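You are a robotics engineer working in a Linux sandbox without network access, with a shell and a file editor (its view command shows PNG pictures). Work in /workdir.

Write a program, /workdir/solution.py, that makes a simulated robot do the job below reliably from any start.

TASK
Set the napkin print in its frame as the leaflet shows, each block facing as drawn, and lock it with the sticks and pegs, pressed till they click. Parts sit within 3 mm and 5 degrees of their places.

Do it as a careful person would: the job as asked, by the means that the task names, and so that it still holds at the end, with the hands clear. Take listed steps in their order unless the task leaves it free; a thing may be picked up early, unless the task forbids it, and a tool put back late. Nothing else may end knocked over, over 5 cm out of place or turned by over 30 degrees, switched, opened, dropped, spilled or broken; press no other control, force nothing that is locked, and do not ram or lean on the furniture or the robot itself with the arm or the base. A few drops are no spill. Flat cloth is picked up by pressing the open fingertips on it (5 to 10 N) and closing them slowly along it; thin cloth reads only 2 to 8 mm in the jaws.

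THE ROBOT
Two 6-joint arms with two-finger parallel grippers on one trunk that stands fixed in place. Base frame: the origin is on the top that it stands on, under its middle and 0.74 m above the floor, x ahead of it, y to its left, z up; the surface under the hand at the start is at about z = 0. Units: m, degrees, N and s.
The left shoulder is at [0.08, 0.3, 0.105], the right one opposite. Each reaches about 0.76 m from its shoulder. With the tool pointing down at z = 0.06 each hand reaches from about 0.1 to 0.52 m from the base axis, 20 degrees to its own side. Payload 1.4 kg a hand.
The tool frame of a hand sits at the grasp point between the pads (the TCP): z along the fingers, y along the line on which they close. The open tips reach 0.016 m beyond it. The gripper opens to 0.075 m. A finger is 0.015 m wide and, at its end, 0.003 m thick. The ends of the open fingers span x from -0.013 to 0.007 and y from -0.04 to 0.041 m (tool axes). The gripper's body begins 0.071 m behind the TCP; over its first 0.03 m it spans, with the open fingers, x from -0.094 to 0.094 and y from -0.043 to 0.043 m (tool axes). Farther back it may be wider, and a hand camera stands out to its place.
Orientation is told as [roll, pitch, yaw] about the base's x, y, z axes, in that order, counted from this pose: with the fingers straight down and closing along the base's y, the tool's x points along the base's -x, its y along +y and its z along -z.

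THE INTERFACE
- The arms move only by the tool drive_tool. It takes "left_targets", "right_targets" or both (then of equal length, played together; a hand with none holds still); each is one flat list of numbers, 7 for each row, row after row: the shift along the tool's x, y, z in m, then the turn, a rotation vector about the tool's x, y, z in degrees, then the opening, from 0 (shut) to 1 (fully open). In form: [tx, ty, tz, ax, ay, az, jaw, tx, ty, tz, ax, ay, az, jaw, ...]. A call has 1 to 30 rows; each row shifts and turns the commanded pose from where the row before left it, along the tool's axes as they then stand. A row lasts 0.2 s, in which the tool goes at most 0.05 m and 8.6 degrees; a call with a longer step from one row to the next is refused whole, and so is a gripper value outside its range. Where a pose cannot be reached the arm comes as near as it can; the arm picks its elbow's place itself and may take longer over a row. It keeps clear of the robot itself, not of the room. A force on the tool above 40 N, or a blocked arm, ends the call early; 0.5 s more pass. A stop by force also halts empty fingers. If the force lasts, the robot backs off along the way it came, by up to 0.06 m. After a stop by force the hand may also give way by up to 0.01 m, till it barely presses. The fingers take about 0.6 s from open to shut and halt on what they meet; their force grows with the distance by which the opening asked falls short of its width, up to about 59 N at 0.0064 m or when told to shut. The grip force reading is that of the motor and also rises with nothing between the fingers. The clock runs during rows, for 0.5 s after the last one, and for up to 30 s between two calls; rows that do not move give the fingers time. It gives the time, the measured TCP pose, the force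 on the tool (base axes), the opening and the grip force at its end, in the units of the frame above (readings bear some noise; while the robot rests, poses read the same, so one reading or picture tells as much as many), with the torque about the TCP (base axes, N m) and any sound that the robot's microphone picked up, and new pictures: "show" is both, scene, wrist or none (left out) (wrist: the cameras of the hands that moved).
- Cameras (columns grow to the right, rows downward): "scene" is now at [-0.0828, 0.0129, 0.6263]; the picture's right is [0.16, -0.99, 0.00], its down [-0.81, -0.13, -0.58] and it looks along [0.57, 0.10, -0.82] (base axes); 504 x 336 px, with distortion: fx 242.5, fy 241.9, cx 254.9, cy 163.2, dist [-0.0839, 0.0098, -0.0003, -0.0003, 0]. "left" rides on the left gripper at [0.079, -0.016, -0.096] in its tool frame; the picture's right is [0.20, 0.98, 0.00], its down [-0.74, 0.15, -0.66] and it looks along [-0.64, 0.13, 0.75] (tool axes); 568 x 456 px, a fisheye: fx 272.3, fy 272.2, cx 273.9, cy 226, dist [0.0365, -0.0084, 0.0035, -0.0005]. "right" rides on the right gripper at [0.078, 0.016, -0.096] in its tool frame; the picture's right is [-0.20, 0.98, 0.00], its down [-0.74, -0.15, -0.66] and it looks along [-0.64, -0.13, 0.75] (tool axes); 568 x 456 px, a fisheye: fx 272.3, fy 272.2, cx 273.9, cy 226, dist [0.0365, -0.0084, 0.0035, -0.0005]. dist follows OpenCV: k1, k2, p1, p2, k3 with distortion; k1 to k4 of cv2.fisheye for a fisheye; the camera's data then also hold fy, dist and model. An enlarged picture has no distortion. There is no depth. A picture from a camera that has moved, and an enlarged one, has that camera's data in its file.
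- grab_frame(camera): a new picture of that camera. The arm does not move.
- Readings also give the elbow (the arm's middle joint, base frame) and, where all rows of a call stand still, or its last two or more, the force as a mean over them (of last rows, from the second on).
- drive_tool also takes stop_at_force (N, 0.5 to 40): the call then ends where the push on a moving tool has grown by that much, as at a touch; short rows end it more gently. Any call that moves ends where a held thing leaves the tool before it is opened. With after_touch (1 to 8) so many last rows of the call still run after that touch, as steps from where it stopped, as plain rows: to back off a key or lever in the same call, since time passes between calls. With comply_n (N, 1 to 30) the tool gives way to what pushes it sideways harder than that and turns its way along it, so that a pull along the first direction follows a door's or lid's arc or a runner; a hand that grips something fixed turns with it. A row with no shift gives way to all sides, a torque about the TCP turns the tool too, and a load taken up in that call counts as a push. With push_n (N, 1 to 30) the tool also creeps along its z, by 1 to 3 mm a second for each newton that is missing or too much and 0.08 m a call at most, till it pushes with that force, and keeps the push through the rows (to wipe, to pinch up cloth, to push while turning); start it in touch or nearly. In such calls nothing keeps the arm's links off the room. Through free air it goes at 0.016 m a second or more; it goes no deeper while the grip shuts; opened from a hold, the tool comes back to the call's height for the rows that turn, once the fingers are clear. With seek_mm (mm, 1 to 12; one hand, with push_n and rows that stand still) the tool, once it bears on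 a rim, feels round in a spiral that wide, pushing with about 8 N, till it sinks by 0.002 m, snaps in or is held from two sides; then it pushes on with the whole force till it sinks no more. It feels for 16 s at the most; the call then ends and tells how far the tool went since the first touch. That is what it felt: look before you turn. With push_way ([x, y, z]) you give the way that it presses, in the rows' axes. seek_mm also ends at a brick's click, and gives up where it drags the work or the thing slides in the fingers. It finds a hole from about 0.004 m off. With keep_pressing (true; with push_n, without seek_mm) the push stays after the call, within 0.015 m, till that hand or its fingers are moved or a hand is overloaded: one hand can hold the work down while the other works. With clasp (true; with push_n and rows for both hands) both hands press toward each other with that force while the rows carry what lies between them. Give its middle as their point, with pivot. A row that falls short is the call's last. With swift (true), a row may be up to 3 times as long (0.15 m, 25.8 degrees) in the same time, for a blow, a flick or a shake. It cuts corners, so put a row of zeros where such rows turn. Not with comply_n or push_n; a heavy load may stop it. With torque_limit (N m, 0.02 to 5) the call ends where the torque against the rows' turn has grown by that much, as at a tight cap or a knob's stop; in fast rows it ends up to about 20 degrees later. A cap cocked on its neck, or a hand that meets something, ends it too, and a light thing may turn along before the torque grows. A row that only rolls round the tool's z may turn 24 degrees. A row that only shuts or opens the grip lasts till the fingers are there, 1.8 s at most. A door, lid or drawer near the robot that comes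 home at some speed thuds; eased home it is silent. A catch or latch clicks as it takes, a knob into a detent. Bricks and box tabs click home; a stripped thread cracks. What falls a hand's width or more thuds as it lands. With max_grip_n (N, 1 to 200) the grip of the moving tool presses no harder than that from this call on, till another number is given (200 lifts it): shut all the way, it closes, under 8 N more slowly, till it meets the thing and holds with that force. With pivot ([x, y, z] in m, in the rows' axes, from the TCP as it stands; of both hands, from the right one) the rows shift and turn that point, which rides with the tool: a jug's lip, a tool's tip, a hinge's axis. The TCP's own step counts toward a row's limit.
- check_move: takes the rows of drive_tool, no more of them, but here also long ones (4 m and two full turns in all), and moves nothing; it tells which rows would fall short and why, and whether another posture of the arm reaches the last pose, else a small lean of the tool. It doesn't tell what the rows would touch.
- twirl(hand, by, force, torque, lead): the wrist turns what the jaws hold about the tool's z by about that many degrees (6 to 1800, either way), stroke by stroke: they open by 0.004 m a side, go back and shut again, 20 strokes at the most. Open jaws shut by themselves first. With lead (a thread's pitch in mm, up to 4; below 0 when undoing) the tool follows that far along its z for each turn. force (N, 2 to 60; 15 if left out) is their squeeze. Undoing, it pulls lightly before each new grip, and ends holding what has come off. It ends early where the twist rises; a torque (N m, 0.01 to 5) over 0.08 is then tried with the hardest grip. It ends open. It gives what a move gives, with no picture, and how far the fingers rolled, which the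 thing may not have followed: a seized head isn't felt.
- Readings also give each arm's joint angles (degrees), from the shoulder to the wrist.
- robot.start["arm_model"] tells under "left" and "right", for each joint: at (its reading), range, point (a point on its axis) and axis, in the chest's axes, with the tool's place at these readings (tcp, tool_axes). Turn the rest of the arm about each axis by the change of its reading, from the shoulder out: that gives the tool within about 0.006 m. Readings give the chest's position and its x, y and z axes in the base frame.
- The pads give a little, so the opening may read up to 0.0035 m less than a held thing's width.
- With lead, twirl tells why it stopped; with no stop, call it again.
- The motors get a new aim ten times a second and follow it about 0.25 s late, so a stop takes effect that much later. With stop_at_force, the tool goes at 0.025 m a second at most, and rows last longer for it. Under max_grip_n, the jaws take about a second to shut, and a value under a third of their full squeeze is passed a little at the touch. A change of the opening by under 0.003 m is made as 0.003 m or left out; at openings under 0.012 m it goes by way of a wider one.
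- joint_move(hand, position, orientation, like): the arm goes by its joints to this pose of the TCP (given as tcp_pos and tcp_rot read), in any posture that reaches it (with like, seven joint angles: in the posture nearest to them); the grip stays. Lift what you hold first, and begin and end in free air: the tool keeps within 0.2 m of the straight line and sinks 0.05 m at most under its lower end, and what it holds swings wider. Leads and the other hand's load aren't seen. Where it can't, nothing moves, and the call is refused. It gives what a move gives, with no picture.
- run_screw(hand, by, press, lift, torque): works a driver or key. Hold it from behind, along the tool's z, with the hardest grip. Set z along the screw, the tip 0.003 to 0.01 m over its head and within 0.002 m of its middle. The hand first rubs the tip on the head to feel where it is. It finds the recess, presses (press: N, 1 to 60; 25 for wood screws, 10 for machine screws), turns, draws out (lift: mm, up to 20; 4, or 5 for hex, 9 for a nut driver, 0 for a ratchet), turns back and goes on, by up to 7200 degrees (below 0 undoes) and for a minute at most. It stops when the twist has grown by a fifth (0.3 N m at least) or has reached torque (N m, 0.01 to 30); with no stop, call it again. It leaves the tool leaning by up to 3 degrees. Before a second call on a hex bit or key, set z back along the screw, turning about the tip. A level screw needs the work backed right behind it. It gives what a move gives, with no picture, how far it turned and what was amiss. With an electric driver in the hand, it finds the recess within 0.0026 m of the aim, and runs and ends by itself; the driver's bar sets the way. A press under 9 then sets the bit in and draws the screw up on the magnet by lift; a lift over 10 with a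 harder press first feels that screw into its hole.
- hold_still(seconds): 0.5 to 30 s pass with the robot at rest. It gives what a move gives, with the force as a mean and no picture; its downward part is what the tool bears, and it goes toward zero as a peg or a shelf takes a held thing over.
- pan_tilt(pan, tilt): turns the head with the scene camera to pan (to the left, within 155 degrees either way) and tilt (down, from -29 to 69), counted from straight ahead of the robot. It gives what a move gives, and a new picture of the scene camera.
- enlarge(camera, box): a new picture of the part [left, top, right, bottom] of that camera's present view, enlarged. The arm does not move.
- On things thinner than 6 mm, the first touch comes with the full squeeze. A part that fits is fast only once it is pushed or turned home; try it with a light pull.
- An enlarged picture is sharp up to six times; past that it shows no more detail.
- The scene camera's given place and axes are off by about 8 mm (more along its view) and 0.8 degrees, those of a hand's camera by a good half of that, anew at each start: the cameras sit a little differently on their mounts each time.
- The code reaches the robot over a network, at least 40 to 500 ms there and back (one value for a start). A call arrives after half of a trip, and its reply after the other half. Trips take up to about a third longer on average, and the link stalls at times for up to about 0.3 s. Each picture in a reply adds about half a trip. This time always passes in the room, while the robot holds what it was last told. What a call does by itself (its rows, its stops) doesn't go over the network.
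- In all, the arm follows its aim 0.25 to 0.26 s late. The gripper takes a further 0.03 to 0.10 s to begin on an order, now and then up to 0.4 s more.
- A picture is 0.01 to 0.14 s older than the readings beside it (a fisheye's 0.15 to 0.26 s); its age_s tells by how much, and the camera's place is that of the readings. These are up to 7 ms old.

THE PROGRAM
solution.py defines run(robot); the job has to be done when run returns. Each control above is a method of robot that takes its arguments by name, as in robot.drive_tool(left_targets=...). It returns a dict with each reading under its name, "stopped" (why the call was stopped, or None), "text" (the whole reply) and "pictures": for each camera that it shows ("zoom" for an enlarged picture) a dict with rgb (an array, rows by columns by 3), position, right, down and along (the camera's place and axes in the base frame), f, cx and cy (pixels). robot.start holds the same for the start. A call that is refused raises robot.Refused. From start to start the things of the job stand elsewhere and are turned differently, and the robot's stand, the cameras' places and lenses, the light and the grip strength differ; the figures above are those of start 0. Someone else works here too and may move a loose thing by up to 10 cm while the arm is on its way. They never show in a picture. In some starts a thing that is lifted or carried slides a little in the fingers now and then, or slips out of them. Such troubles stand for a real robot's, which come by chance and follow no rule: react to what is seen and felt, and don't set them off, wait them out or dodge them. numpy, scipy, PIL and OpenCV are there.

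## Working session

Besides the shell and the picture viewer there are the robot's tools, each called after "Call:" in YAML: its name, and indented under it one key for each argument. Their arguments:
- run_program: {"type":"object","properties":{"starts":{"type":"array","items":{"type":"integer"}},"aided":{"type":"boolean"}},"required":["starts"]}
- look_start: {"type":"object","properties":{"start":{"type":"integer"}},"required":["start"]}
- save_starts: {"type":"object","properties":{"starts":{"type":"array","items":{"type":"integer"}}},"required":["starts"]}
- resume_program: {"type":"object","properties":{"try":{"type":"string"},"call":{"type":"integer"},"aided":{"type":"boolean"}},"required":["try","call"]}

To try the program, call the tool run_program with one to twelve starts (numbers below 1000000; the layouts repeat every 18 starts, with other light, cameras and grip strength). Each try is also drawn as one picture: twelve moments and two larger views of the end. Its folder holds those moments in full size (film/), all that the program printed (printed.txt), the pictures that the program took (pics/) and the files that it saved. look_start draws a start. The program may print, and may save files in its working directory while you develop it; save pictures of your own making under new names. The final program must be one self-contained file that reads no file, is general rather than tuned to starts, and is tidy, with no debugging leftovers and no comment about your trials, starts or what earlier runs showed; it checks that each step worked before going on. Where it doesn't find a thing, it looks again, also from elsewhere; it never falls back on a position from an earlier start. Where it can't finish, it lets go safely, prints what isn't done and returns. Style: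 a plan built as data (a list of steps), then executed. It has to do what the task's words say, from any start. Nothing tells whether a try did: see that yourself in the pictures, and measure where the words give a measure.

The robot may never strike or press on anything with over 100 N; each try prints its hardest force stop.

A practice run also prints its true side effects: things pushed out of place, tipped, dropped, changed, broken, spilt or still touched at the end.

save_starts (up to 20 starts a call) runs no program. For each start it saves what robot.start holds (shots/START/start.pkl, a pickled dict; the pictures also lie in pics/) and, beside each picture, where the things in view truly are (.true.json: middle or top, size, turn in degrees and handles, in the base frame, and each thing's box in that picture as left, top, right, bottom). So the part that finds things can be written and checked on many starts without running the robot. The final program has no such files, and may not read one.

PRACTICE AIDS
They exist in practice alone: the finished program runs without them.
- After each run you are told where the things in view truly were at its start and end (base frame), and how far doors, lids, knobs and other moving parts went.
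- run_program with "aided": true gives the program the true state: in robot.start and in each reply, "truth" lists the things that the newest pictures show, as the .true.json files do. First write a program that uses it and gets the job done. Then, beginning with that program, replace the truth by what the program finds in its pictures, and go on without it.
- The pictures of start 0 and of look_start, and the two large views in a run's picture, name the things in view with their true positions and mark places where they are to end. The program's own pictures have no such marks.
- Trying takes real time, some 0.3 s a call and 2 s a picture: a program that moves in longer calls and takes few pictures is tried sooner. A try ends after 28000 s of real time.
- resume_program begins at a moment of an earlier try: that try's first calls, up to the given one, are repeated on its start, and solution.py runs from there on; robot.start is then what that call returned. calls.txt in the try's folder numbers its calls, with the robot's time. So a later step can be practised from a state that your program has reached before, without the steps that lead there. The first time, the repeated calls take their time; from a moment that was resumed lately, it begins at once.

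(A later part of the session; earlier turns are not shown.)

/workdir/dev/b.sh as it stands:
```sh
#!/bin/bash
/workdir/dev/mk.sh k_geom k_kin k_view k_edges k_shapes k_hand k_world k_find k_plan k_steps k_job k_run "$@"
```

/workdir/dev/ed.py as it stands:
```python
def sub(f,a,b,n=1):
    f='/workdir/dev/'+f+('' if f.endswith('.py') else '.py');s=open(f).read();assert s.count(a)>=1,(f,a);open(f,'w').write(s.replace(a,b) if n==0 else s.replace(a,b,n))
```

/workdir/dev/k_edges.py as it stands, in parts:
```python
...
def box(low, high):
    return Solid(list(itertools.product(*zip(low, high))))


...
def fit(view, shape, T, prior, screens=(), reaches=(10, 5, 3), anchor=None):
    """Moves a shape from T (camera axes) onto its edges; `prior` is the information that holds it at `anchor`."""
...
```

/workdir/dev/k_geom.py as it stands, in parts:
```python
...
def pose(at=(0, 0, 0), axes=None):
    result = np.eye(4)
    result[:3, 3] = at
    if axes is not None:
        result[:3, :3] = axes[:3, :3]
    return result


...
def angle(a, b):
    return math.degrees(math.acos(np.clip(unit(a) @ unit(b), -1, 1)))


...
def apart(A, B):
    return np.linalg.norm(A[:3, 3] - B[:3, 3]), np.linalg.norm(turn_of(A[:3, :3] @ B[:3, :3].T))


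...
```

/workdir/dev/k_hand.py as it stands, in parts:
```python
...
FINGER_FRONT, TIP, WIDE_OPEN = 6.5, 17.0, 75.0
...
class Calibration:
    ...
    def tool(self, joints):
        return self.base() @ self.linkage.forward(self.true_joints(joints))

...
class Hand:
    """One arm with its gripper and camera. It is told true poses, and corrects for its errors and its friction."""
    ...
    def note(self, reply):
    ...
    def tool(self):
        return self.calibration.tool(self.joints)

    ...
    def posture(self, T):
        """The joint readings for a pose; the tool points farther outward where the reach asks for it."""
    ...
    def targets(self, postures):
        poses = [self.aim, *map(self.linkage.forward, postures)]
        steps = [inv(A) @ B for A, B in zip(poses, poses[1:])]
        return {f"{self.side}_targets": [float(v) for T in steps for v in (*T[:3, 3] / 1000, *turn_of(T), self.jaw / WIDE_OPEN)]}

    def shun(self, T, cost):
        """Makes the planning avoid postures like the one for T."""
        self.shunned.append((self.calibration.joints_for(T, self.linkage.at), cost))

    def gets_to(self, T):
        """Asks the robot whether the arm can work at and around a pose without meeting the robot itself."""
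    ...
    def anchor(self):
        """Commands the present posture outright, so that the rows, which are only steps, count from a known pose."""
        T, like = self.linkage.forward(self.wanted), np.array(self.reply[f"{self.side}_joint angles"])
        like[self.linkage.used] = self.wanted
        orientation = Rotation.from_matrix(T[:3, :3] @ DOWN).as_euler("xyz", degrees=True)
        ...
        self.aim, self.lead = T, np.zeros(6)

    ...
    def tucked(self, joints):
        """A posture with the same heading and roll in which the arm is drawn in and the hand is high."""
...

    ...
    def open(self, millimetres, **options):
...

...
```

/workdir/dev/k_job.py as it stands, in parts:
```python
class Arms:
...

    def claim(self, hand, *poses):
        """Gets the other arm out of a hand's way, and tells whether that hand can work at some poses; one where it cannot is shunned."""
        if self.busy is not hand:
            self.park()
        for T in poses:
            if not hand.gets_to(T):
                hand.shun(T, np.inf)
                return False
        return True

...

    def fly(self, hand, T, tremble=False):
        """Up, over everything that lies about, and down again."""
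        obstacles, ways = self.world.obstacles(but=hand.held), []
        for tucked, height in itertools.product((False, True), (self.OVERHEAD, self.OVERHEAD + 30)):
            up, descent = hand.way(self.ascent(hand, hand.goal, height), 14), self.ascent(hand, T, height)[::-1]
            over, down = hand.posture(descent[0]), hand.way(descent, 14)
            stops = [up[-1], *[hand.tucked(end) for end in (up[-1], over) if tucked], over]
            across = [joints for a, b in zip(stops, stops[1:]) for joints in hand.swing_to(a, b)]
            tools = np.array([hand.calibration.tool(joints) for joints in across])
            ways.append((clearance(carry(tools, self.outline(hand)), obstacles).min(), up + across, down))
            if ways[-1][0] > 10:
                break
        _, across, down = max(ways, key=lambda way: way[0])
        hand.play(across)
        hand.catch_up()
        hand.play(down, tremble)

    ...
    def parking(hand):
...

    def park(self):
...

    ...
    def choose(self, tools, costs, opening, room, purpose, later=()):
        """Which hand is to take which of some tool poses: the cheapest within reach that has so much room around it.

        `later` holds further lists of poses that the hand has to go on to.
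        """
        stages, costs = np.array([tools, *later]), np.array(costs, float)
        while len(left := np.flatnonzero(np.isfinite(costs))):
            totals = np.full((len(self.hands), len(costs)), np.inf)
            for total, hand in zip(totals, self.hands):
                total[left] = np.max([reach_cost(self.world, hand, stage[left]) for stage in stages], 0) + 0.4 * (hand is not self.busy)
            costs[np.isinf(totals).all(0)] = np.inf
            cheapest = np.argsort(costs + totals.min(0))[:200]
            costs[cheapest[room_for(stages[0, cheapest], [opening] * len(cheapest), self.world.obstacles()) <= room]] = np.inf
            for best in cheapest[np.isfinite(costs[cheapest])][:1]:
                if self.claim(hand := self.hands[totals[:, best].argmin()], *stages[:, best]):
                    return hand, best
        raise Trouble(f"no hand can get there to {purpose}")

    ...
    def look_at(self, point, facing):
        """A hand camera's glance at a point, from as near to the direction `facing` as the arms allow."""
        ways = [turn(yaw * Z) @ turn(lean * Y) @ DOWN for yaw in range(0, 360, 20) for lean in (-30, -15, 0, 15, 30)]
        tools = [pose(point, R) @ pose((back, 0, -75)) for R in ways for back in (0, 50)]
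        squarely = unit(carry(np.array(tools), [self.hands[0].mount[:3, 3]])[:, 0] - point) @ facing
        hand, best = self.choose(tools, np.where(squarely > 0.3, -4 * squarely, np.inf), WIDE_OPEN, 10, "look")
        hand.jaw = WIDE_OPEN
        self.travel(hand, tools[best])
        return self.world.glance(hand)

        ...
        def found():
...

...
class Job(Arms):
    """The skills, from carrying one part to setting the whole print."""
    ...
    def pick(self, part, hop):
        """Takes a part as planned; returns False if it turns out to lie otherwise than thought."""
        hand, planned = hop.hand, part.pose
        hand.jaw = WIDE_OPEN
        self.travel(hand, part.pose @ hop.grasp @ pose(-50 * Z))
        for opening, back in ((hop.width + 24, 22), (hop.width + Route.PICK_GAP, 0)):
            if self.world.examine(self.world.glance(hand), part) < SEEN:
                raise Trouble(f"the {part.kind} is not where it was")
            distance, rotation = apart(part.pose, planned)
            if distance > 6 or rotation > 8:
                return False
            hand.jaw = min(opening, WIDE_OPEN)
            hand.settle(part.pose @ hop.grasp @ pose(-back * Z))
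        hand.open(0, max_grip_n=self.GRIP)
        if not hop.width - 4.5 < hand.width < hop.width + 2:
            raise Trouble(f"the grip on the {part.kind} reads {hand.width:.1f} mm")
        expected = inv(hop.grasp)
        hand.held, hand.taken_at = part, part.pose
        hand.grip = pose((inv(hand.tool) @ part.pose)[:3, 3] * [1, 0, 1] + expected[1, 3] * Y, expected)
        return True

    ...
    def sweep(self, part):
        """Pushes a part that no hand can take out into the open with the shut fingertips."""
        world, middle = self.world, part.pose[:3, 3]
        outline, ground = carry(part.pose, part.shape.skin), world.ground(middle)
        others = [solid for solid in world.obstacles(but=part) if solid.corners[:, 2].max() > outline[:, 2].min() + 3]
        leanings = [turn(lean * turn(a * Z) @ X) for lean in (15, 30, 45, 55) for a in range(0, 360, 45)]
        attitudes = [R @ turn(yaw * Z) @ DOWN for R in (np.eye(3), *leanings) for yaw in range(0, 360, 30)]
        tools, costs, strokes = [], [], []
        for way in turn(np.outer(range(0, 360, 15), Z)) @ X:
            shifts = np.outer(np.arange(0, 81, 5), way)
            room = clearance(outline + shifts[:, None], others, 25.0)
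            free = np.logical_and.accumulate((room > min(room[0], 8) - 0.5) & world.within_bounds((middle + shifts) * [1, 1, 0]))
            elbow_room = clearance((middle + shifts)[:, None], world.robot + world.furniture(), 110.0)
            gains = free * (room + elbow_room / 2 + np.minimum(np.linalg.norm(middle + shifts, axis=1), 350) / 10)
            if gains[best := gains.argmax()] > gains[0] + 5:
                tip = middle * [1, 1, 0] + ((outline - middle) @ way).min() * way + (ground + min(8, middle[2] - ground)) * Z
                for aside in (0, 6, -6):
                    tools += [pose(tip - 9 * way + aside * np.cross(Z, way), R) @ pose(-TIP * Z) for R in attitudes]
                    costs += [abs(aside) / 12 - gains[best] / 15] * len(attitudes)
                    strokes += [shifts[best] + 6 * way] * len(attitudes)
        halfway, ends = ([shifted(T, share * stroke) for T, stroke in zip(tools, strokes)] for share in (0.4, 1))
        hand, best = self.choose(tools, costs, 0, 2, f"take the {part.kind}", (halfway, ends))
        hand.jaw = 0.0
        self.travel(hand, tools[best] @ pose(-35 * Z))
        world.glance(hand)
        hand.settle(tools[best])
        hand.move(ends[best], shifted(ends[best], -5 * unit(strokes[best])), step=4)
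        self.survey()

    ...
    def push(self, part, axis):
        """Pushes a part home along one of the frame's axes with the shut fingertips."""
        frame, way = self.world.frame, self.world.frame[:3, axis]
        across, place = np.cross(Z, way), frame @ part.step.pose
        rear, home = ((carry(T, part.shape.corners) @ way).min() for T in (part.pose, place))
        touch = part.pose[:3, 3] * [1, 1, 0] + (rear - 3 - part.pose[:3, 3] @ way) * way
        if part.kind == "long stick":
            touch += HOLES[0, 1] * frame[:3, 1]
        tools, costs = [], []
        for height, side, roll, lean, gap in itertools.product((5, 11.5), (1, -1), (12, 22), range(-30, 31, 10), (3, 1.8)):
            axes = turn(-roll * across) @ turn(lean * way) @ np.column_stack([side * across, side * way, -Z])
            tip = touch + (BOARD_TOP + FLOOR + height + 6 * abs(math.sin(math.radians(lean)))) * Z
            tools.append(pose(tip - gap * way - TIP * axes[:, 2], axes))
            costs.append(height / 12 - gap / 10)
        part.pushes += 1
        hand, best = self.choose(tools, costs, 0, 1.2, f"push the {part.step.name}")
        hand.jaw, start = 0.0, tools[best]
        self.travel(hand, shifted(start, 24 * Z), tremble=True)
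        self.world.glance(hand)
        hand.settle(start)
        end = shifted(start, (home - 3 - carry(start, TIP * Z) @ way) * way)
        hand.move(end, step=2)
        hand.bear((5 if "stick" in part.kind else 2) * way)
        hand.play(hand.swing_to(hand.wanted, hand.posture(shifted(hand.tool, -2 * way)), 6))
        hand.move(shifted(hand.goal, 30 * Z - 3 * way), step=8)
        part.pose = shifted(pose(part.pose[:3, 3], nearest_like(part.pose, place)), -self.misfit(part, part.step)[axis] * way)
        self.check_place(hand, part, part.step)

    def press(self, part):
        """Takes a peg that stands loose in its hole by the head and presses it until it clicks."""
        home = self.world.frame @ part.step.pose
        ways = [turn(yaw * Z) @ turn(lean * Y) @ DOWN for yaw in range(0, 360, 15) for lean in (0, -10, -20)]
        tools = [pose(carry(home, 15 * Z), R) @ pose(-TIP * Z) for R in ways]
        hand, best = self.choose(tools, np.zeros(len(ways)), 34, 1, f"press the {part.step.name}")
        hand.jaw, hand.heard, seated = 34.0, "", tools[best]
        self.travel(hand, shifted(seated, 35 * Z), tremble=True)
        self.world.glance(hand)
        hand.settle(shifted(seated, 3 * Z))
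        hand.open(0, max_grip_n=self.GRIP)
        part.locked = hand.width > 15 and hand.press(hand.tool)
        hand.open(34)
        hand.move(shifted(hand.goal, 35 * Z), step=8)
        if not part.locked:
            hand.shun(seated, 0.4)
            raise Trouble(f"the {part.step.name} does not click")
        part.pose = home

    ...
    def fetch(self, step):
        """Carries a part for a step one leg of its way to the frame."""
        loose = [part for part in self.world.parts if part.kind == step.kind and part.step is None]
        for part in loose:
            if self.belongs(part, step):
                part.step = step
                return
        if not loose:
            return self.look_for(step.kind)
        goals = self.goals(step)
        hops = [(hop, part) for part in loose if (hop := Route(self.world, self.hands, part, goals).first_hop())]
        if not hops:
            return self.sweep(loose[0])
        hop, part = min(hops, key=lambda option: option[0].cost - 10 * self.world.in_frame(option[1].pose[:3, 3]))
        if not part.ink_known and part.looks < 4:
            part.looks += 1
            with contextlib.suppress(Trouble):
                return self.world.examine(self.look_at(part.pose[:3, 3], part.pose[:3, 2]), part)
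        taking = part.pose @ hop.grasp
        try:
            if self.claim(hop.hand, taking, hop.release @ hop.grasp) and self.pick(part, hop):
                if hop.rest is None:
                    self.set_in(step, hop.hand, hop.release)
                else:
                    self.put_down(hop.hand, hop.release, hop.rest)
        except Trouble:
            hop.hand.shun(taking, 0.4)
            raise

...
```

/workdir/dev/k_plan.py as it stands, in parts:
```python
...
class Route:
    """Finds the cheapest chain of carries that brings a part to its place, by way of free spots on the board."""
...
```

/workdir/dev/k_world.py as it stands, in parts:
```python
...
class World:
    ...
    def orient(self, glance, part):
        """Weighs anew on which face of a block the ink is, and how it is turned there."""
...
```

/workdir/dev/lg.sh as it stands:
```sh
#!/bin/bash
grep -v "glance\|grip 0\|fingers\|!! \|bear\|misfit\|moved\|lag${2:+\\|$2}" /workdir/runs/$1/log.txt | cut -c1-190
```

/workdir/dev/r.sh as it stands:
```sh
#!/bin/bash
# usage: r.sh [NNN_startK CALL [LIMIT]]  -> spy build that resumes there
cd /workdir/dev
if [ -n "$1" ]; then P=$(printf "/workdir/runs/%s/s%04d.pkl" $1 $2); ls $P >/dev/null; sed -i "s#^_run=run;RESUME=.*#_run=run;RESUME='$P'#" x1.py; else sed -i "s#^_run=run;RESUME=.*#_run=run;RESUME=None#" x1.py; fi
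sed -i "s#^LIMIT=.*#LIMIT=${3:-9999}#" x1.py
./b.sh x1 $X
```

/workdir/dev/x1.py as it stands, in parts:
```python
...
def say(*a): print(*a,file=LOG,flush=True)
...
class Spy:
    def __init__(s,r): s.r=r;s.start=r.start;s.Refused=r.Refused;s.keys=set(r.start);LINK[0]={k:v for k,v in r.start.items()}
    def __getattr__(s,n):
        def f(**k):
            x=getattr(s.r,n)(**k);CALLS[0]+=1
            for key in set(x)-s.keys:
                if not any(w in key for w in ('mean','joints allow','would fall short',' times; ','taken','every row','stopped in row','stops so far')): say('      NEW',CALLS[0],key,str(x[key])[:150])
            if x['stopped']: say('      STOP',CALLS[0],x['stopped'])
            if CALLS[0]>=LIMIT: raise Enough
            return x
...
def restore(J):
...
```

View /workdir/pics/m.png

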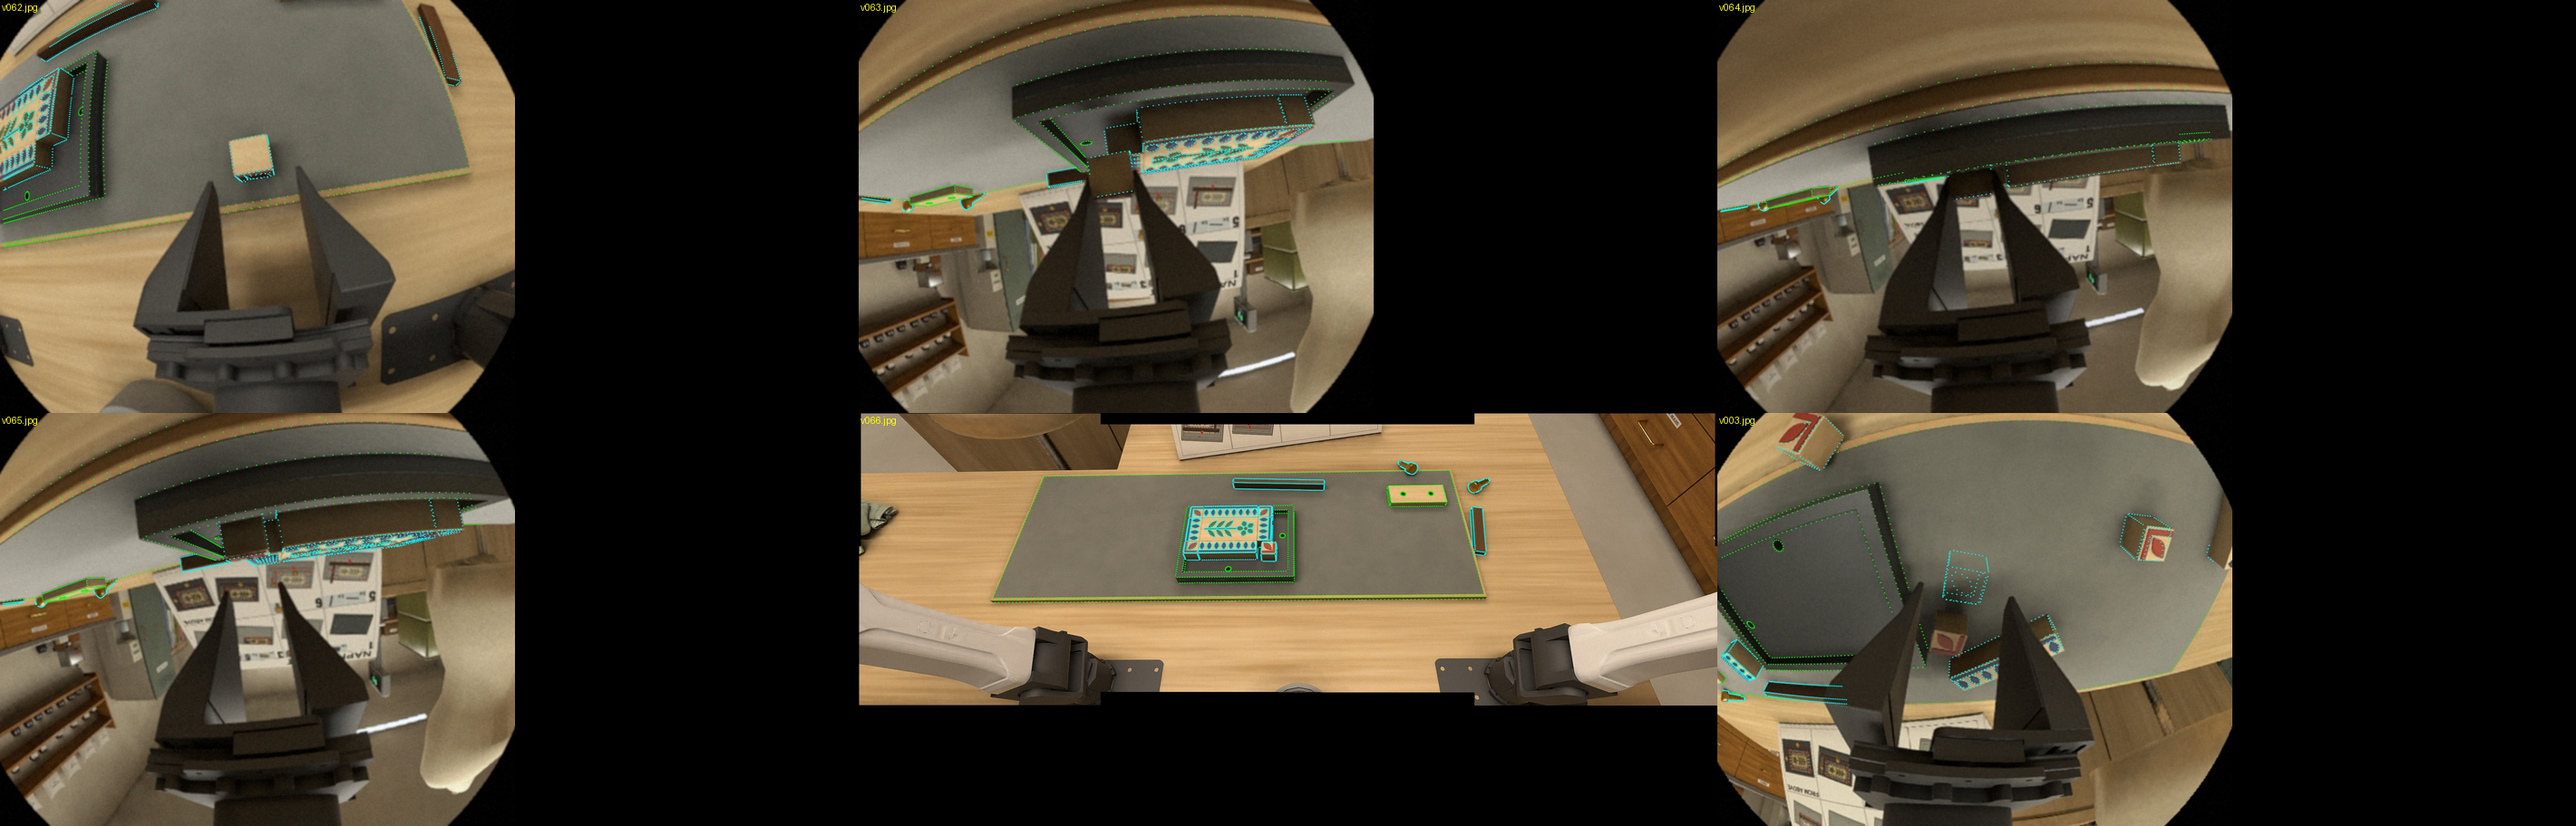

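```bash
cd /workdir; head -12 runs/036_start220/calls.txt; cat > dev/x7.py <<'E'

def run(robot):
    r=Spy(robot);r.start=pickle.load(open(RESUME,'rb'))['link'];J=Job(r);restore(J);h=J.hands[0]
    h.note(robot.start);h.wanted=h.posture(J.parking(h));h.anchor()
    T=h.calibration.tool(np.array([-28.5,-32.,144.8,67.8,90.9,-75.6]))@pose(22*Z)
    f=robot.check_move
    class R:
        Refused=robot.Refused
        def check_move(s,**k):
            try: x=f(**k)
            except robot.Refused as e: print('REF',e);raise
            print(x['text']);return x
    h.robot=R()
    for jaw in (0.,48.,75.):
        h.jaw=jaw;print(h.gets_to(T))
        ps=[h.posture(T@pose(-b*Z)) for b in range(70,-1,-5)]
        stops=[h.wanted,h.tucked(h.wanted),h.tucked(ps[0]),ps[0]]
        h.robot.check_move(**h.targets([j for a,b in zip(stops,stops[1:]) for j in np.linspace(a,b,5)[1:]]+ps[1:]))
E
X=x7 dev/r.sh 036_start220 427
```

```text
1 6.1 s drive_tool
2 7.0 s joint_move
3 13.1 s drive_tool
4 14.0 s joint_move
5 15.4 s pan_tilt
6 15.7 s enlarge
7 16.0 s enlarge
8 16.3 s enlarge
9 16.6 s enlarge
10 17.0 s enlarge
11 17.3 s enlarge
12 17.6 s enlarge
```

Call:
resume_program:
  try: "036_start220"
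  call: 4

```text
start 220: the program ran to its end; ended at 16 s after 7 calls; force stops 0; side effects: none; picture: runs/037_start220/film.png
truly, at the start (base frame, m): corner block middle [0.175, 0.088, 0.015], turned -101.0 degrees; corner block middle [0.246, 0.463, 0.021], turned 128.0 degrees; corner block middle [0.175, 0.332, 0.016], turned 126.0 degrees; corner block middle [0.415, 0.24, 0.021], turned -101.0 degrees; long border block middle [0.359, 0.273, 0.021], turned -75.0 degrees; long border block middle [0.342, 0.434, 0.021], turned 58.0 degrees; short border block middle [0.268, -0.038, 0.021], turned 92.0 degrees; short border block middle [0.362, -0.074, 0.021], turned 175.0 degrees; flower block middle [0.235, -0.113, 0.021], turned 4.0 degrees; long locking stick middle [0.44, 0.037, 0.018], turned 79.0 degrees; short locking stick middle [0.308, -0.312, 0.016], turned -59.0 degrees; taper peg middle [0.32, -0.167, 0.017], turned -70.0 degrees; taper peg middle [0.319, -0.219, 0.017], turned -161.0 degrees; printing parts board middle [0.325, 0.1, 0.011], turned -90.0 degrees; printing frame middle [0.29, 0.1, 0.019], turned -90.0 degrees; printing leaflet middle [0.608, 0.065, 0.133], turned -86.0 degrees
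truly, at the end (base frame, m): corner block middle [0.175, 0.088, 0.015], turned -101.0 degrees; corner block middle [0.246, 0.463, 0.021], turned 128.0 degrees; corner block middle [0.175, 0.332, 0.016], turned 126.0 degrees; corner block middle [0.415, 0.24, 0.021], turned -101.0 degrees; long border block middle [0.359, 0.273, 0.021], turned -75.0 degrees; long border block middle [0.342, 0.434, 0.021], turned 58.0 degrees; short border block middle [0.268, -0.038, 0.021], turned 92.0 degrees; short border block middle [0.362, -0.074, 0.021], turned 175.0 degrees; flower block middle [0.235, -0.113, 0.021], turned 4.0 degrees; long locking stick middle [0.44, 0.037, 0.018], turned 79.0 degrees; short locking stick middle [0.308, -0.312, 0.016], turned -59.0 degrees; taper peg middle [0.32, -0.167, 0.017], turned -70.0 degrees; taper peg middle [0.319, -0.219, 0.017], turned -161.0 degrees
left hand would fall short: row 26, 27, 28, 29 (row 26: the arm would meet the robot's body; short by 0.042 m and 0.0 degrees; no clear posture reaches the last pose from here; it does with the tool turned by [-10.0, 11.0, 0.0] degrees about the base axes)
False
left hand would fall short: row 19, 20, 21, 22, 23, 24, 25, 26 (row 19: the arm would meet the robot's body; short by 0.003 m and 0.0 degrees; no clear posture reaches the last pose from here; it does with the tool turned by [-10.0, 11.0, 0.0] degrees about the base axes)
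left hand would fall short: row 26, 27, 28, 29 (row 26: the arm would meet the robot's body; short by 0.042 m and 0.0 degrees; no clear posture reaches the last pose from here; it does with the tool turned by [-10.0, 11.0, 0.0] degrees about the base axes)
False
left hand would fall short: row 19, 20, 21, 22, 23, 24, 25, 26 (row 19: the arm would meet the robot's body; short by 0.003 m and 0.0 degrees; no clear posture reaches the last pose from here; it does with the tool turned by [-10.0, 11.0, 0.0] degrees about the base axes)
left hand would fall short: row 26, 27, 28, 29 (row 26: the arm would meet the robot's body; short by 0.042 m and 0.0 degrees; no clear posture reaches the last pose from here; it does with the tool turned by [-10.0, 11.0, 0.0] degrees about the base axes)
False
left hand would fall short: row 19, 20, 21, 22, 23, 24, 25, 26 (row 19: the arm would meet the robot's body; short by 0.003 m and 0.0 degrees; no clear posture reaches the last pose from here; it does with the tool turned by [-10.0, 11.0, 0.0] degrees about the base axes)
```

```bash
cd /workdir; python - <<'E'
p='/workdir/dev/x1.py';s=open(p).read()
s=s.replace("""            x=getattr(s.r,n)(**k);CALLS[0]+=1
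""","""            try: x=getattr(s.r,n)(**k)
            except s.Refused as e: CALLS[0]+=1;say('      REFUSED',CALLS[0],n,e);raise
            CALLS[0]+=1
            if n=='check_move' and 'every row' not in x['text']: say('      check',CALLS[0],x['text'][:230])
""")
open(p,'w').write(s)
E
cat > /tmp/e.py <<'E'
from ed import sub
sub('k_shapes','''        super().__init__(rows, [box(-half, half)], ink, np.array(paint))
''','''        super().__init__(rows, [box(-half, half)], ink, np.array(paint))
        self.outline = rows[0]

    def edges(self, eye):
        """The pattern does not count when it is seen nearly edge-on."""
        return self.rows if angle(eye - self.half * Z, Z) < 76 else self.outline
''')
sub('k_world','''        if found.match > 0.62 and max(apart(found.pose, part.pose)) < 4:
            return True
''','''        if found.match > 0.62 and max(apart(found.pose, part.pose)) < 4:
            if part.step is None:
                self.orient(glance, part)
            return True
''')
E
PYTHONPATH=/workdir/dev python /tmp/e.py; dev/r.sh 036_start220 427 440; grep -n "\.rows" dev/k_*.py
```

```text
dev/k_shapes.py:6:        self.rows, self.solids, self.colour, self.paint = np.vstack(rows), solids, colour, paint
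dev/k_shapes.py:12:        return self.rows
dev/k_shapes.py:51:        return self.rows if angle(eye - self.half * Z, Z) < 76 else self.outline
```

Call:
resume_program:
  try: "036_start220"
  call: 427

```text
start 220: the program ran to its end; ended at 838 s after 13 calls; force stops 0; side effects: none; picture: runs/038_start220/film.png
truly, at the start (base frame, m): corner block middle [0.175, 0.088, 0.015], turned -101.0 degrees; corner block middle [0.246, 0.463, 0.021], turned 128.0 degrees; corner block middle [0.175, 0.332, 0.016], turned 126.0 degrees; corner block middle [0.415, 0.24, 0.021], turned -101.0 degrees; long border block middle [0.359, 0.273, 0.021], turned -75.0 degrees; long border block middle [0.342, 0.434, 0.021], turned 58.0 degrees; short border block middle [0.268, -0.038, 0.021], turned 92.0 degrees; short border block middle [0.362, -0.074, 0.021], turned 175.0 degrees; flower block middle [0.235, -0.113, 0.021], turned 4.0 degrees; long locking stick middle [0.44, 0.037, 0.018], turned 79.0 degrees; short locking stick middle [0.308, -0.312, 0.016], turned -59.0 degrees; taper peg middle [0.32, -0.167, 0.017], turned -70.0 degrees; taper peg middle [0.319, -0.219, 0.017], turned -161.0 degrees; printing parts board middle [0.325, 0.1, 0.011], turned -90.0 degrees; printing frame middle [0.29, 0.1, 0.019], turned -90.0 degrees; printing leaflet middle [0.608, 0.065, 0.133], turned -86.0 degrees
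truly, at the end (base frame, m): corner block middle [0.34, 0.054, 0.03], turned 180.0 degrees; corner block middle [0.268, 0.174, 0.03], turned 0.0 degrees; corner block middle [0.141, 0.395, 0.012], turned 131.0 degrees; corner block middle [0.34, 0.174, 0.03], turned -90.0 degrees; long border block middle [0.34, 0.114, 0.03], turned -90.0 degrees; long border block middle [0.268, 0.113, 0.03], turned 90.0 degrees; short border block middle [0.304, 0.054, 0.03], turned 180.0 degrees; short border block middle [0.304, 0.174, 0.03], turned 0.0 degrees; flower block middle [0.304, 0.114, 0.03], turned -90.0 degrees; long locking stick middle [0.44, 0.037, 0.018], turned 79.0 degrees; short locking stick middle [0.308, -0.313, 0.016], turned -59.0 degrees; taper peg middle [0.32, -0.167, 0.017], turned -70.0 degrees; taper peg middle [0.319, -0.218, 0.017], turned -161.0 degrees
Trying again: something is in the way of the left hand.
calls 440 cpu 3
```

```bash
cd /workdir; cut -c1-260 runs/038_start220/log.txt; grep -v "lag\|glance" runs/036_start220/log.txt | grep -B12 -A12 "left the tool" | cut -c1-200 | head -50
```

```text
FETCH near right corner call 427 t 0.0 cpu 1
  pick corner left cost 5.2 at [145.5 387.7  11.6] lean 0 0 tip 11.6 to [-30.5 -46.5  21.5] final
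      lag [1.  0.3]
      glance l 432 0.51 [-1.2 -0.1 -0.  -0.1  0.2  0.3]
    examine corner 0.85 [ 0.  -0.2  0.  -0.   0.  -0.4]  v001
      NEW 433 left hand out of reach, approached as far as the arm can row 2 (row 2: the arm would meet the robot's body; short by 0.006 m and 0.0 degrees)
   settle off 433 [ 0.3 -0.4 18.8 -0.1 -0.3  0.4] q [-28.6 -32.6 140.7  72.3  90.6 -75. ] want [-28.6 -31.9 144.7  67.7  90.9 -75.3] time: 826.5 left_tcp_pos: [0.1409, 0.3947, 0.0687] left_tcp_rot: [-0.2, 0.7, -46.4] left_force: [2.0, 0.1, 2.7] left_ft_torque:
   !! pick Trouble('something is in the way of the left hand')
   !! fetch Trouble('something is in the way of the left hand')
      lag [18.5  0.4]
    anchor left 436 [-2.2  0.8 18.4 -0.2  0.1  0.4] -> [-1.6  0.7 -1.  -0.3  0.1  0.3]
    anchor left 438 [-0.8  0.4 -1.3 -0.4  0.2  0.1] -> [-0.8  0.4 -1.3 -0.4  0.2  0.1]
    examine corner 0.86 [-0.4 -0.1 -0.   0.  -0.  -0.1]  v038
    misfit near left corner [ 0.5 -0.  -0.   0.3]
FETCH near border call 289 t 581.2 cpu 53
  pick long border left cost 5.4 at [347.6 427.3  20.6] lean 15 15 tip 16.3 to [ -40.  -165.    11.6] stage
    examine long border 0.85 [-0.2  0.3 -0.  -0.   0.1  0.1]  v039
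    examine long border 0.82 [ 0.2 -0.4  0.1 -0.  -0.  -0.1]  v040
    grip 0.83 [ 0.7  0.  -0.9  0.4  0.3 -0.1] w 22.6 v041
    examine long border 0.82 [-0.4 -0.2 -0.1 -0.  -0.   0.1]  v042
FETCH near border call 312 t 622.9 cpu 54
  pick long border left cost 3.2 at [253.2 -72.8  20.5] lean 0 0 tip 16.0 to [-30.5  13.5  21.5] final
    examine long border 0.9 [ 0.2  0.1  0.2  0.1 -0.  -0.2]  v043
    examine long border 0.91 [ 0.  -0.3  0.2  0.  -0.   0. ]  v044
      STOP 326 stopped in row 11 (left hand): the held thing left the tool; the commanded pose is now the measured one
   !! play Trouble('the left arm was stopped: stopped in row 11 (left hand): the held thing left the tool; the commanded pose is now the measured one')
   !! fetch Trouble('the left arm was stopped: stopped in row 11 (left hand): the held thing left the tool; the commanded pose is now the measured one')
    anchor left 331 [-2.2  0.6 -0.7 -0.1  0.2 -0.3] -> [-0.2  0.8 -1.5 -0.2  0.1  0. ]
SURVEY 344 missing {} placed 7 v045
FETCH near border call 344 t 663.1 cpu 72
  pick long border left cost 3.6 at [247.1 -25.9  20.6] lean 0 0 tip 20.6 to [-30.5  13.5  21.5] final
    examine long border 0.91 [0.  0.5 0.1 0.1 0.  0.1]  v046
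    examine long border 0.92 [ 0.1 -0.1  0.1 -0.  -0.   0.1]  v047
    grip 0.88 [ 0.4 -0.2 -0.9 -0.2 -0.4  0.1] w 22.4 v048
    grip 0.86 [-0.   0.  -0.1 -0.1 -0.4  0.1] w 22.4 v049
    examine long border 0.87 [-0.5  1.1  0.1 -0.1 -0.   0.4]  v050
    misfit near border [-8.3  0.6  0.1  0.6]
PUSH near border (np.int64(0),) call 370
    chose left push the near border [245.  106.5  23.9] z [ 20.8  -0.1 -97.8] y [97.8 -0.3 20.8] 0.1
```

```bash
cd /workdir; cat > dev/x7.py <<'E'

def _g(h,T,f=Hand.gets_to):
    r=h.robot
    class R:
        Refused=r.Refused
        def check_move(s,**k):
            x=r.check_move(**k);print(x['text'],T[:3,3],h.posture(T),h.wanted,h.joints,len(k['left_targets'])/7);return x
    h.robot=R()
    try: return f(h,T)
    finally: h.robot=r
Hand.gets_to=_g
E
X=x7 dev/r.sh 036_start220 427 430
```

```text
(no output)
```

Call:
resume_program:
  try: "036_start220"
  call: 427

```text
start 220: the program ran to its end; ended at 823 s after 3 calls; force stops 0; side effects: none; picture: runs/039_start220/film.png
truly, at the start (base frame, m): corner block middle [0.175, 0.088, 0.015], turned -101.0 degrees; corner block middle [0.246, 0.463, 0.021], turned 128.0 degrees; corner block middle [0.175, 0.332, 0.016], turned 126.0 degrees; corner block middle [0.415, 0.24, 0.021], turned -101.0 degrees; long border block middle [0.359, 0.273, 0.021], turned -75.0 degrees; long border block middle [0.342, 0.434, 0.021], turned 58.0 degrees; short border block middle [0.268, -0.038, 0.021], turned 92.0 degrees; short border block middle [0.362, -0.074, 0.021], turned 175.0 degrees; flower block middle [0.235, -0.113, 0.021], turned 4.0 degrees; long locking stick middle [0.44, 0.037, 0.018], turned 79.0 degrees; short locking stick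 middle [0.308, -0.312, 0.016], turned -59.0 degrees; taper peg middle [0.32, -0.167, 0.017], turned -70.0 degrees; taper peg middle [0.319, -0.219, 0.017], turned -161.0 degrees; printing parts board middle [0.325, 0.1, 0.011], turned -90.0 degrees; printing frame middle [0.29, 0.1, 0.019], turned -90.0 degrees; printing leaflet middle [0.608, 0.065, 0.133], turned -86.0 degrees
truly, at the end (base frame, m): corner block middle [0.34, 0.054, 0.03], turned 180.0 degrees; corner block middle [0.268, 0.174, 0.03], turned 0.0 degrees; corner block middle [0.34, 0.174, 0.03], turned -90.0 degrees; long border block middle [0.34, 0.114, 0.03], turned -90.0 degrees; long border block middle [0.268, 0.113, 0.03], turned 90.0 degrees; short border block middle [0.304, 0.054, 0.03], turned 180.0 degrees; short border block middle [0.304, 0.174, 0.03], turned 0.0 degrees; flower block middle [0.304, 0.114, 0.03], turned -90.0 degrees; long locking stick middle [0.44, 0.037, 0.018], turned 79.0 degrees; short locking stick middle [0.308, -0.313, 0.016], turned -59.0 degrees; taper peg middle [0.32, -0.167, 0.017], turned -70.0 degrees; taper peg middle [0.319, -0.218, 0.017], turned -161.0 degrees; printing frame middle [0.29, 0.1, 0.019], turned -90.0 degrees; printing parts board middle [0.325, 0.1, 0.011], turned -90.0 degrees
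every row is in reach [145.5 387.7  28.6] [-29.  -30.5 149.2  61.9  90.9 -75.1] [-99.7  21.4  76.5  81.2  91.2   1.9] [-99.6  21.9  76.3  81.4  91.1   1.7] 29.0
every row is in reach [263.4  45.9  47.5] [ 55.2  19.8  99.1  61.2  89.5 -33.2] [-99.7  21.4  76.5  81.2  91.2   1.9] [-99.6  21.9  76.3  81.4  91.1   1.7] 29.0
calls 430 cpu 1
```

```bash
cd /workdir; python - <<'E'
p='dev/k_job.py';s=open(p).read()
a=s.index('    def claim(');b=s.index('    def fly(')
s=s[:a]+'''    def make_way(self, hand):
        if self.busy is not hand:
            self.park()

    def claim(self, hand, opening, *poses):
        """Readies an empty hand, and tells whether it can work at some poses; one where it cannot is shunned."""
        self.make_way(hand)
        if hand.jaw != opening:
            hand.open(opening)
        for T in poses:
            if not hand.gets_to(T):
                hand.shun(T, np.inf)
                return False
        return True

    def travel(self, hand, T, tremble=False):
        self.make_way(hand)
        self.busy = hand
        self.fly(hand, T, tremble)

'''+s[b:]
open(p,'w').write(s)
E
cat > /tmp/e.py <<'E'
from ed import sub
sub('k_job','totals[:, best].argmin()], *stages[:, best])','totals[:, best].argmin()], opening, *stages[:, best])')
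sub('k_job','''        hand.jaw = WIDE_OPEN
        self.travel(hand, tools[best])
''','''        self.travel(hand, tools[best])
''')
sub('k_job','''        """Takes a part as planned; returns False if it turns out to lie otherwise than thought."""
        hand, planned = hop.hand, part.pose
        hand.jaw = WIDE_OPEN
        self.travel(hand, part.pose @ hop.grasp @ pose(-50 * Z))
        for opening, back in ((hop.width + 24, 22), (hop.width + Route.PICK_GAP, 0)):
''','''        """Takes a part as planned; returns False if the plan turns out not to fit."""
        hand, planned, wide = hop.hand, part.pose, min(hop.width + 24, WIDE_OPEN)
        if not self.claim(hand, wide, part.pose @ hop.grasp, hop.release @ hop.grasp):
            return False
        self.travel(hand, part.pose @ hop.grasp @ pose(-50 * Z))
        for opening, back in ((wide, 22), (hop.width + Route.PICK_GAP, 0)):
''')
sub('k_job','''            hand.jaw = min(opening, WIDE_OPEN)
''','''            hand.jaw = opening
''')
sub('k_job','''        hand.jaw = 0.0
        self.travel(hand, tools[best] @ pose(-35 * Z))''','''        self.travel(hand, tools[best] @ pose(-35 * Z))''')
sub('k_job','''        hand.jaw, start = 0.0, tools[best]
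''','''        start = tools[best]
''')
sub('k_job','''        hand.jaw, hand.heard, seated = 34.0, "", tools[best]''','''        hand.heard, seated = "", tools[best]''')
sub('k_job','''            if self.claim(hop.hand, taking, hop.release @ hop.grasp) and self.pick(part, hop):''','''            if self.pick(part, hop):''')
sub('k_job','''        except Trouble:
            hop.hand.shun(taking, 0.4)
''','''        except Trouble:
            hop.hand.shun(taking, 0.8)
''')
E
PYTHONPATH=/workdir/dev python /tmp/e.py; python - <<'E'
p='/workdir/dev/x1.py';s=open(p).read()
s=s.replace("""            if n=='check_move' and 'every row' not in x['text']: say('      check',CALLS[0],x['text'][:230])
""","""            if n=='check_move' and 'every row' not in x['text'] and 'would meet' not in x['text']: say('      check',CALLS[0],x['text'][:230])
""")
open(p,'w').write(s)
E
dev/lg.sh 036_start218 'examine\|chose' | awk '/FETCH near right corner/{f=1} f' | cut -c1-150; dev/r.sh 036_start220 427 520
```

```text
FETCH near right corner call 336 t 597.3 cpu 63
  barred right [154.4 253.3  20.6] [ 89.  52.  58.  40. 129.  50.]
FETCH near right corner call 340 t 609.2 cpu 64
  barred right [165.2 252.   22.6] [ 77.  58.  42.  53.  71. -39.]
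FETCH near right corner call 341 t 609.2 cpu 66
  barred left [154.7 253.4  26.5] [ 56. -45. 155.  65. 122.  83.]
FETCH near right corner call 342 t 609.2 cpu 68
  barred left [156.7 254.5  22.6] [ 98. -22. 158.  60. 116. -50.]
FETCH near right corner call 343 t 609.2 cpu 70
  barred left [159.3 256.   23.9] [ 78. -39. 157.  63. 107. -74.]
FETCH near right corner call 344 t 609.2 cpu 72
  pick corner left cost 11.4 at [162.2 257.5  11.8] lean 0 0 tip 7.3 to [-25.  165.   11.8] stage
FETCH near right corner call 365 t 654.5 cpu 74
  pick corner left cost 7.1 at [262.  215.2  20.8] lean 30 40 tip 16.9 to [-25.  165.   14.9] stage
FETCH near right corner call 391 t 703.9 cpu 80
FETCH near right corner call 395 t 714.4 cpu 82
  pick corner left cost 3.3 at [263.4 221.   20.5] lean 0 0 tip 20.5 to [-30.7 -46.5  21.5] final
PUSH near right corner (np.int64(0),) call 422
FETCH short stick call 434 t 779.2 cpu 83
  pick short stick right cost 3.3 at [ 295.9 -244.6   18. ] lean 0 0 tip 16.0 to [ 13.5 -74.2  18.9] final
FETCH short stick call 446 t 804.2 cpu 85
  pick short stick right cost 3.3 at [ 295.4 -244.    18. ] lean 0 0 tip 16.0 to [ 13.5 -74.2  18.9] final
PUSH short stick (np.int64(1),) call 472
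FETCH long stick call 484 t 865.1 cpu 86
    anchor right 487 [-2.1  2.  -6.9  1.  -0.4 -0.2] -> [-0.2  0.6 -2.6  0.3 -0.3  0.1]
  pick long stick left cost 9.5 at [490.   47.4   4.9] lean 0 70 tip 2.9 to [  5.  344.   10.2] stage
FETCH long stick call 494 t 885.8 cpu 90
  pick long stick left cost 9.4 at [490.3  47.3  15.3] lean 7 70 tip 4.9 to [  5.  344.   10.2] stage
FETCH long stick call 499 t 891.9 cpu 94
  pick long stick left cost 9.5 at [490.1  47.9   5. ] lean 0 70 tip 3.0 to [  5.  344.   10.2] stage
FETCH long stick call 508 t 908.1 cpu 101
  pick long stick left cost 9.5 at [491.8  49.6   5. ] lean 0 70 tip 3.0 to [  5.  344.   10.2] stage
FETCH long stick call 513 t 914.4 cpu 105
  pick long stick left cost 9.4 at [491.4  48.2  15. ] lean 6 70 tip 5.1 to [  5.  344.   10.2] stage
FETCH long stick call 543 t 972.0 cpu 109
  pick long stick left cost 3.2 at [294.5 394.8  17.9] lean 0 0 tip 15.9 to [-48.7   0.   18.9] final
FETCH long stick call 548 t 978.2 cpu 110
  pick long stick left cost 3.2 at [286.5 392.4  17.9] lean 0 0 tip 15.9 to [-48.7   0.   18.9] final
      height over -0.9 [ 1.8 -0.2]
PUSH long stick (np.int64(0),) call 574
FETCH near peg call 585 t 1043.7 cpu 113
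    anchor left 588 [ 4.9  0.1 -3.5 -0.6 -0.2  0.3] -> [ 0.7  0.7 -2.2 -0.2 -0.2 -0.1]
  pick peg right cost 3.9 at [ 215.3 -190.6   17. ] lean 35 45 tip 16.5 to [-51.8  13.   26.4] final
    sight 0.55 0.84 [ 1.3 -1.4  0.9 -1.  -1.1  0. ] v093
      height over 7.3 [-2.1  8.5]
      height over 7.8 [-2.4  8.3]
    sight 0.53 0.8 [ 0.8 -0.4  0.   0.2  0.5  0. ] v094
      NEW 627 heard snap
FETCH right peg call 630 t 1146.4 cpu 115
  pick peg left cost 4.2 at [ 339.5 -168.9   17. ] lean 50 30 tip 17.2 to [ 13.  -75.8  26.4] final
FETCH right peg call 639 t 1169.2 cpu 117
  pick peg right cost 4.7 at [ 332.3 -180.3   17.7] lean 26 60 tip 15.1 to [ 13.  -75.8  26.4] final
FETCH right peg call 647 t 1190.6 cpu 120
  pick peg left cost 4.2 at [ 339.2 -168.5   16.9] lean 50 30 tip 17.1 to [ 13.  -75.8  26.4] final
FETCH right peg call 655 t 1212.1 cpu 122
  pick peg right cost 4.3 at [ 333.7 -179.5   16.9] lean 20 60 tip 16.0 to [ 13.  -75.8  26.4] final
FETCH right peg call 663 t 1233.2 cpu 125
  pick peg left cost 4.1 at [ 339.2 -168.2   16.9] lean 50 30 tip 17.1 to [ 13.  -75.8  26.4] final
    anchor left 670 [-2.  -1.2  6.4 -0.1 -0.4 -0.4] -> [-0.  -0.3  3.1 -0.1 -0.5 -0.2]
FETCH right peg call 672 t 1255.5 cpu 127
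  pick peg right cost 4.3 at [ 334.1 -179.1   16.9] lean 20 60 tip 15.9 to [ 13.  -75.8  26.4] final
FETCH right peg call 680 t 1276.9 cpu 130
  pick peg left cost 4.1 at [ 339.3 -168.2   16.9] lean 50 30 tip 17.2 to [ 13.  -75.8  26.4] final
FETCH right peg call 688 t 1298.3 cpu 132
  pick peg right cost 4.2 at [ 341.  -177.9   17. ] lean 20 60 tip 16.0 to [ 13.  -75.8  26.4] final
FETCH right peg call 696 t 1320.1 cpu 135
  pick peg left cost 4.0 at [ 339.4 -168.3   16.9] lean 50 30 tip 17.1 to [ 13.  -75.8  26.4] final
FETCH right peg call 704 t 1342.0 cpu 137
  pick peg right cost 4.4 at [ 334.  -181.9   17.7] lean 23 60 tip 16.0 to [ 13.  -75.8  26.4] final
FETCH right peg call 712 t 1363.5 cpu 140
  pick peg left cost 4.0 at [ 339.3 -168.2   16.9] lean 50 30 tip 17.2 to [ 13.  -75.8  26.4] final
FETCH right peg call 720 t 1385.3 cpu 142
  pick peg right cost 4.4 at [ 335.3 -181.5   17.2] lean 23 60 tip 15.6 to [ 13.  -75.8  26.4] final
FETCH right peg call 728 t 1406.5 cpu 145
  pick peg left cost 4.0 at [ 339.3 -168.2   16.9] lean 50 30 tip 17.1 to [ 13.  -75.8  26.4] final
    anchor left 735 [ 1.4 -0.7  7.3 -0.2 -0.7 -0.1] -> [ 1.   0.3  0.9  0.1 -0.3  0.2]
FETCH right peg call 737 t 1429.3 cpu 147
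  pick peg right cost 4.2 at [ 336.8 -180.4   16.9] lean 20 60 tip 15.9 to [ 13.  -75.8  26.4] final
FETCH right peg call 745 t 1450.8 cpu 150
  pick peg left cost 4.0 at [ 339.2 -168.1   17. ] lean 50 30 tip 17.2 to [ 13.  -75.8  26.4] final
FETCH right peg call 753 t 1472.5 cpu 152
  pick peg right cost 4.2 at [ 336.1 -180.9   16.9] lean 20 60 tip 15.9 to [ 13.  -75.8  26.4] final
FETCH right peg call 761 t 1493.8 cpu 154
  pick peg right cost 5.9 at [ 339.  -168.1   18.9] lean 3 10 tip 14.1 to [ 110.  -195.     8.3] stage
FETCH right peg call 766 t 1498.7 cpu 155
  pick peg left cost 4.0 at [ 339.3 -167.8   17. ] lean 50 30 tip 17.2 to [ 13.  -75.8  26.4] final
FETCH right peg call 774 t 1518.0 cpu 157
  pick peg right cost 4.5 at [ 333.8 -180.8   17.9] lean 24 60 tip 16.0 to [ 13.  -75.8  26.4] final
FETCH right peg call 782 t 1539.2 cpu 159
  pick peg left cost 4.0 at [ 339.3 -168.2   16.9] lean 50 30 tip 17.1 to [ 13.  -75.8  26.4] final
FETCH right peg call 790 t 1561.1 cpu 162
  pick peg right cost 4.3 at [ 336.1 -177.    16.9] lean 20 60 tip 15.9 to [ 13.  -75.8  26.4] final
FETCH right peg call 798 t 1582.4 cpu 164
  pick peg left cost 4.0 at [ 339.3 -168.3   16.9] lean 50 30 tip 17.1 to [ 13.  -75.8  26.4] final
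    anchor left 805 [-0.4 -3.   7.7 -0.2 -0.4 -0.2] -> [-0.5 -1.6  4.3 -0.1 -0.3 -0.2]
FETCH right peg call 807 t 1604.2 cpu 165
  pick peg right cost 4.3 at [ 335.8 -179.5   17. ] lean 20 60 tip 16.1 to [ 13.  -75.8  26.4] final
FETCH right peg call 815 t 1624.4 cpu 167
  pick peg right cost 4.4 at [ 339.2 -168.4   16.9] lean 20 60 tip 16.0 to [ 13.  -75.8  26.4] final
    sight 0.69 0.86 [-0.3 -0.3 -0.1  2.2 -0.9 -0. ] v121
      height over 7.1 [-5.9  1.6]
      height over 6.9 [-6.1  1.8]
    sight 0.49 0.86 [ 0.4 -0.4  0.   1.  -0.1  0. ] v122
      NEW 854 heard snap
    anchor right 863 [-0.8 -0.4 -2.1  0.3 -0.2 -0.3] -> [-0.1 -0.3 -0.9  0.4 -0.2 -0.2]
SURVEY 876 missing {} placed 13 v123
```

Call:
resume_program:
  try: "036_start220"
  call: 427

```text
start 220: the program ran to its end; ended at 997 s after 93 calls; force stops 0; side effects: none; picture: runs/040_start220/film.png
truly, at the start (base frame, m): corner block middle [0.175, 0.088, 0.015], turned -101.0 degrees; corner block middle [0.246, 0.463, 0.021], turned 128.0 degrees; corner block middle [0.175, 0.332, 0.016], turned 126.0 degrees; corner block middle [0.415, 0.24, 0.021], turned -101.0 degrees; long border block middle [0.359, 0.273, 0.021], turned -75.0 degrees; long border block middle [0.342, 0.434, 0.021], turned 58.0 degrees; short border block middle [0.268, -0.038, 0.021], turned 92.0 degrees; short border block middle [0.362, -0.074, 0.021], turned 175.0 degrees; flower block middle [0.235, -0.113, 0.021], turned 4.0 degrees; long locking stick middle [0.44, 0.037, 0.018], turned 79.0 degrees; short locking stick middle [0.308, -0.312, 0.016], turned -59.0 degrees; taper peg middle [0.32, -0.167, 0.017], turned -70.0 degrees; taper peg middle [0.319, -0.219, 0.017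], turned -161.0 degrees; printing parts board middle [0.325, 0.1, 0.011], turned -90.0 degrees; printing frame middle [0.29, 0.1, 0.019], turned -90.0 degrees; printing leaflet middle [0.608, 0.065, 0.133], turned -86.0 degrees
truly, at the end (base frame, m): corner block middle [0.339, 0.054, 0.03], turned 180.0 degrees; corner block middle [0.268, 0.174, 0.03], turned 0.0 degrees; corner block middle [0.268, 0.054, 0.03], turned 90.0 degrees; corner block middle [0.339, 0.174, 0.03], turned -90.0 degrees; long border block middle [0.339, 0.114, 0.03], turned -90.0 degrees; long border block middle [0.268, 0.114, 0.03], turned 90.0 degrees; short border block middle [0.304, 0.054, 0.03], turned 180.0 degrees; short border block middle [0.304, 0.174, 0.03], turned 0.0 degrees; flower block middle [0.304, 0.114, 0.03], turned -90.0 degrees; long locking stick middle [0.44, 0.037, 0.018], turned 79.0 degrees; short locking stick middle [0.303, 0.038, 0.027], turned 0.0 degrees; taper peg middle [0.32, -0.167, 0.017], turned -70.0 degrees; taper peg middle [0.319, -0.218, 0.017], turned -161.0 degrees; printing parts board middle [0.325, 0.1, 0.011], turned -90.0 degrees; printing leaflet middle [0.608, 0.065, 0.133], turned -86.0 degrees; printing frame middle [0.29, 0.1, 0.019], turned -90.0 degrees
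calls 520 cpu 7
```

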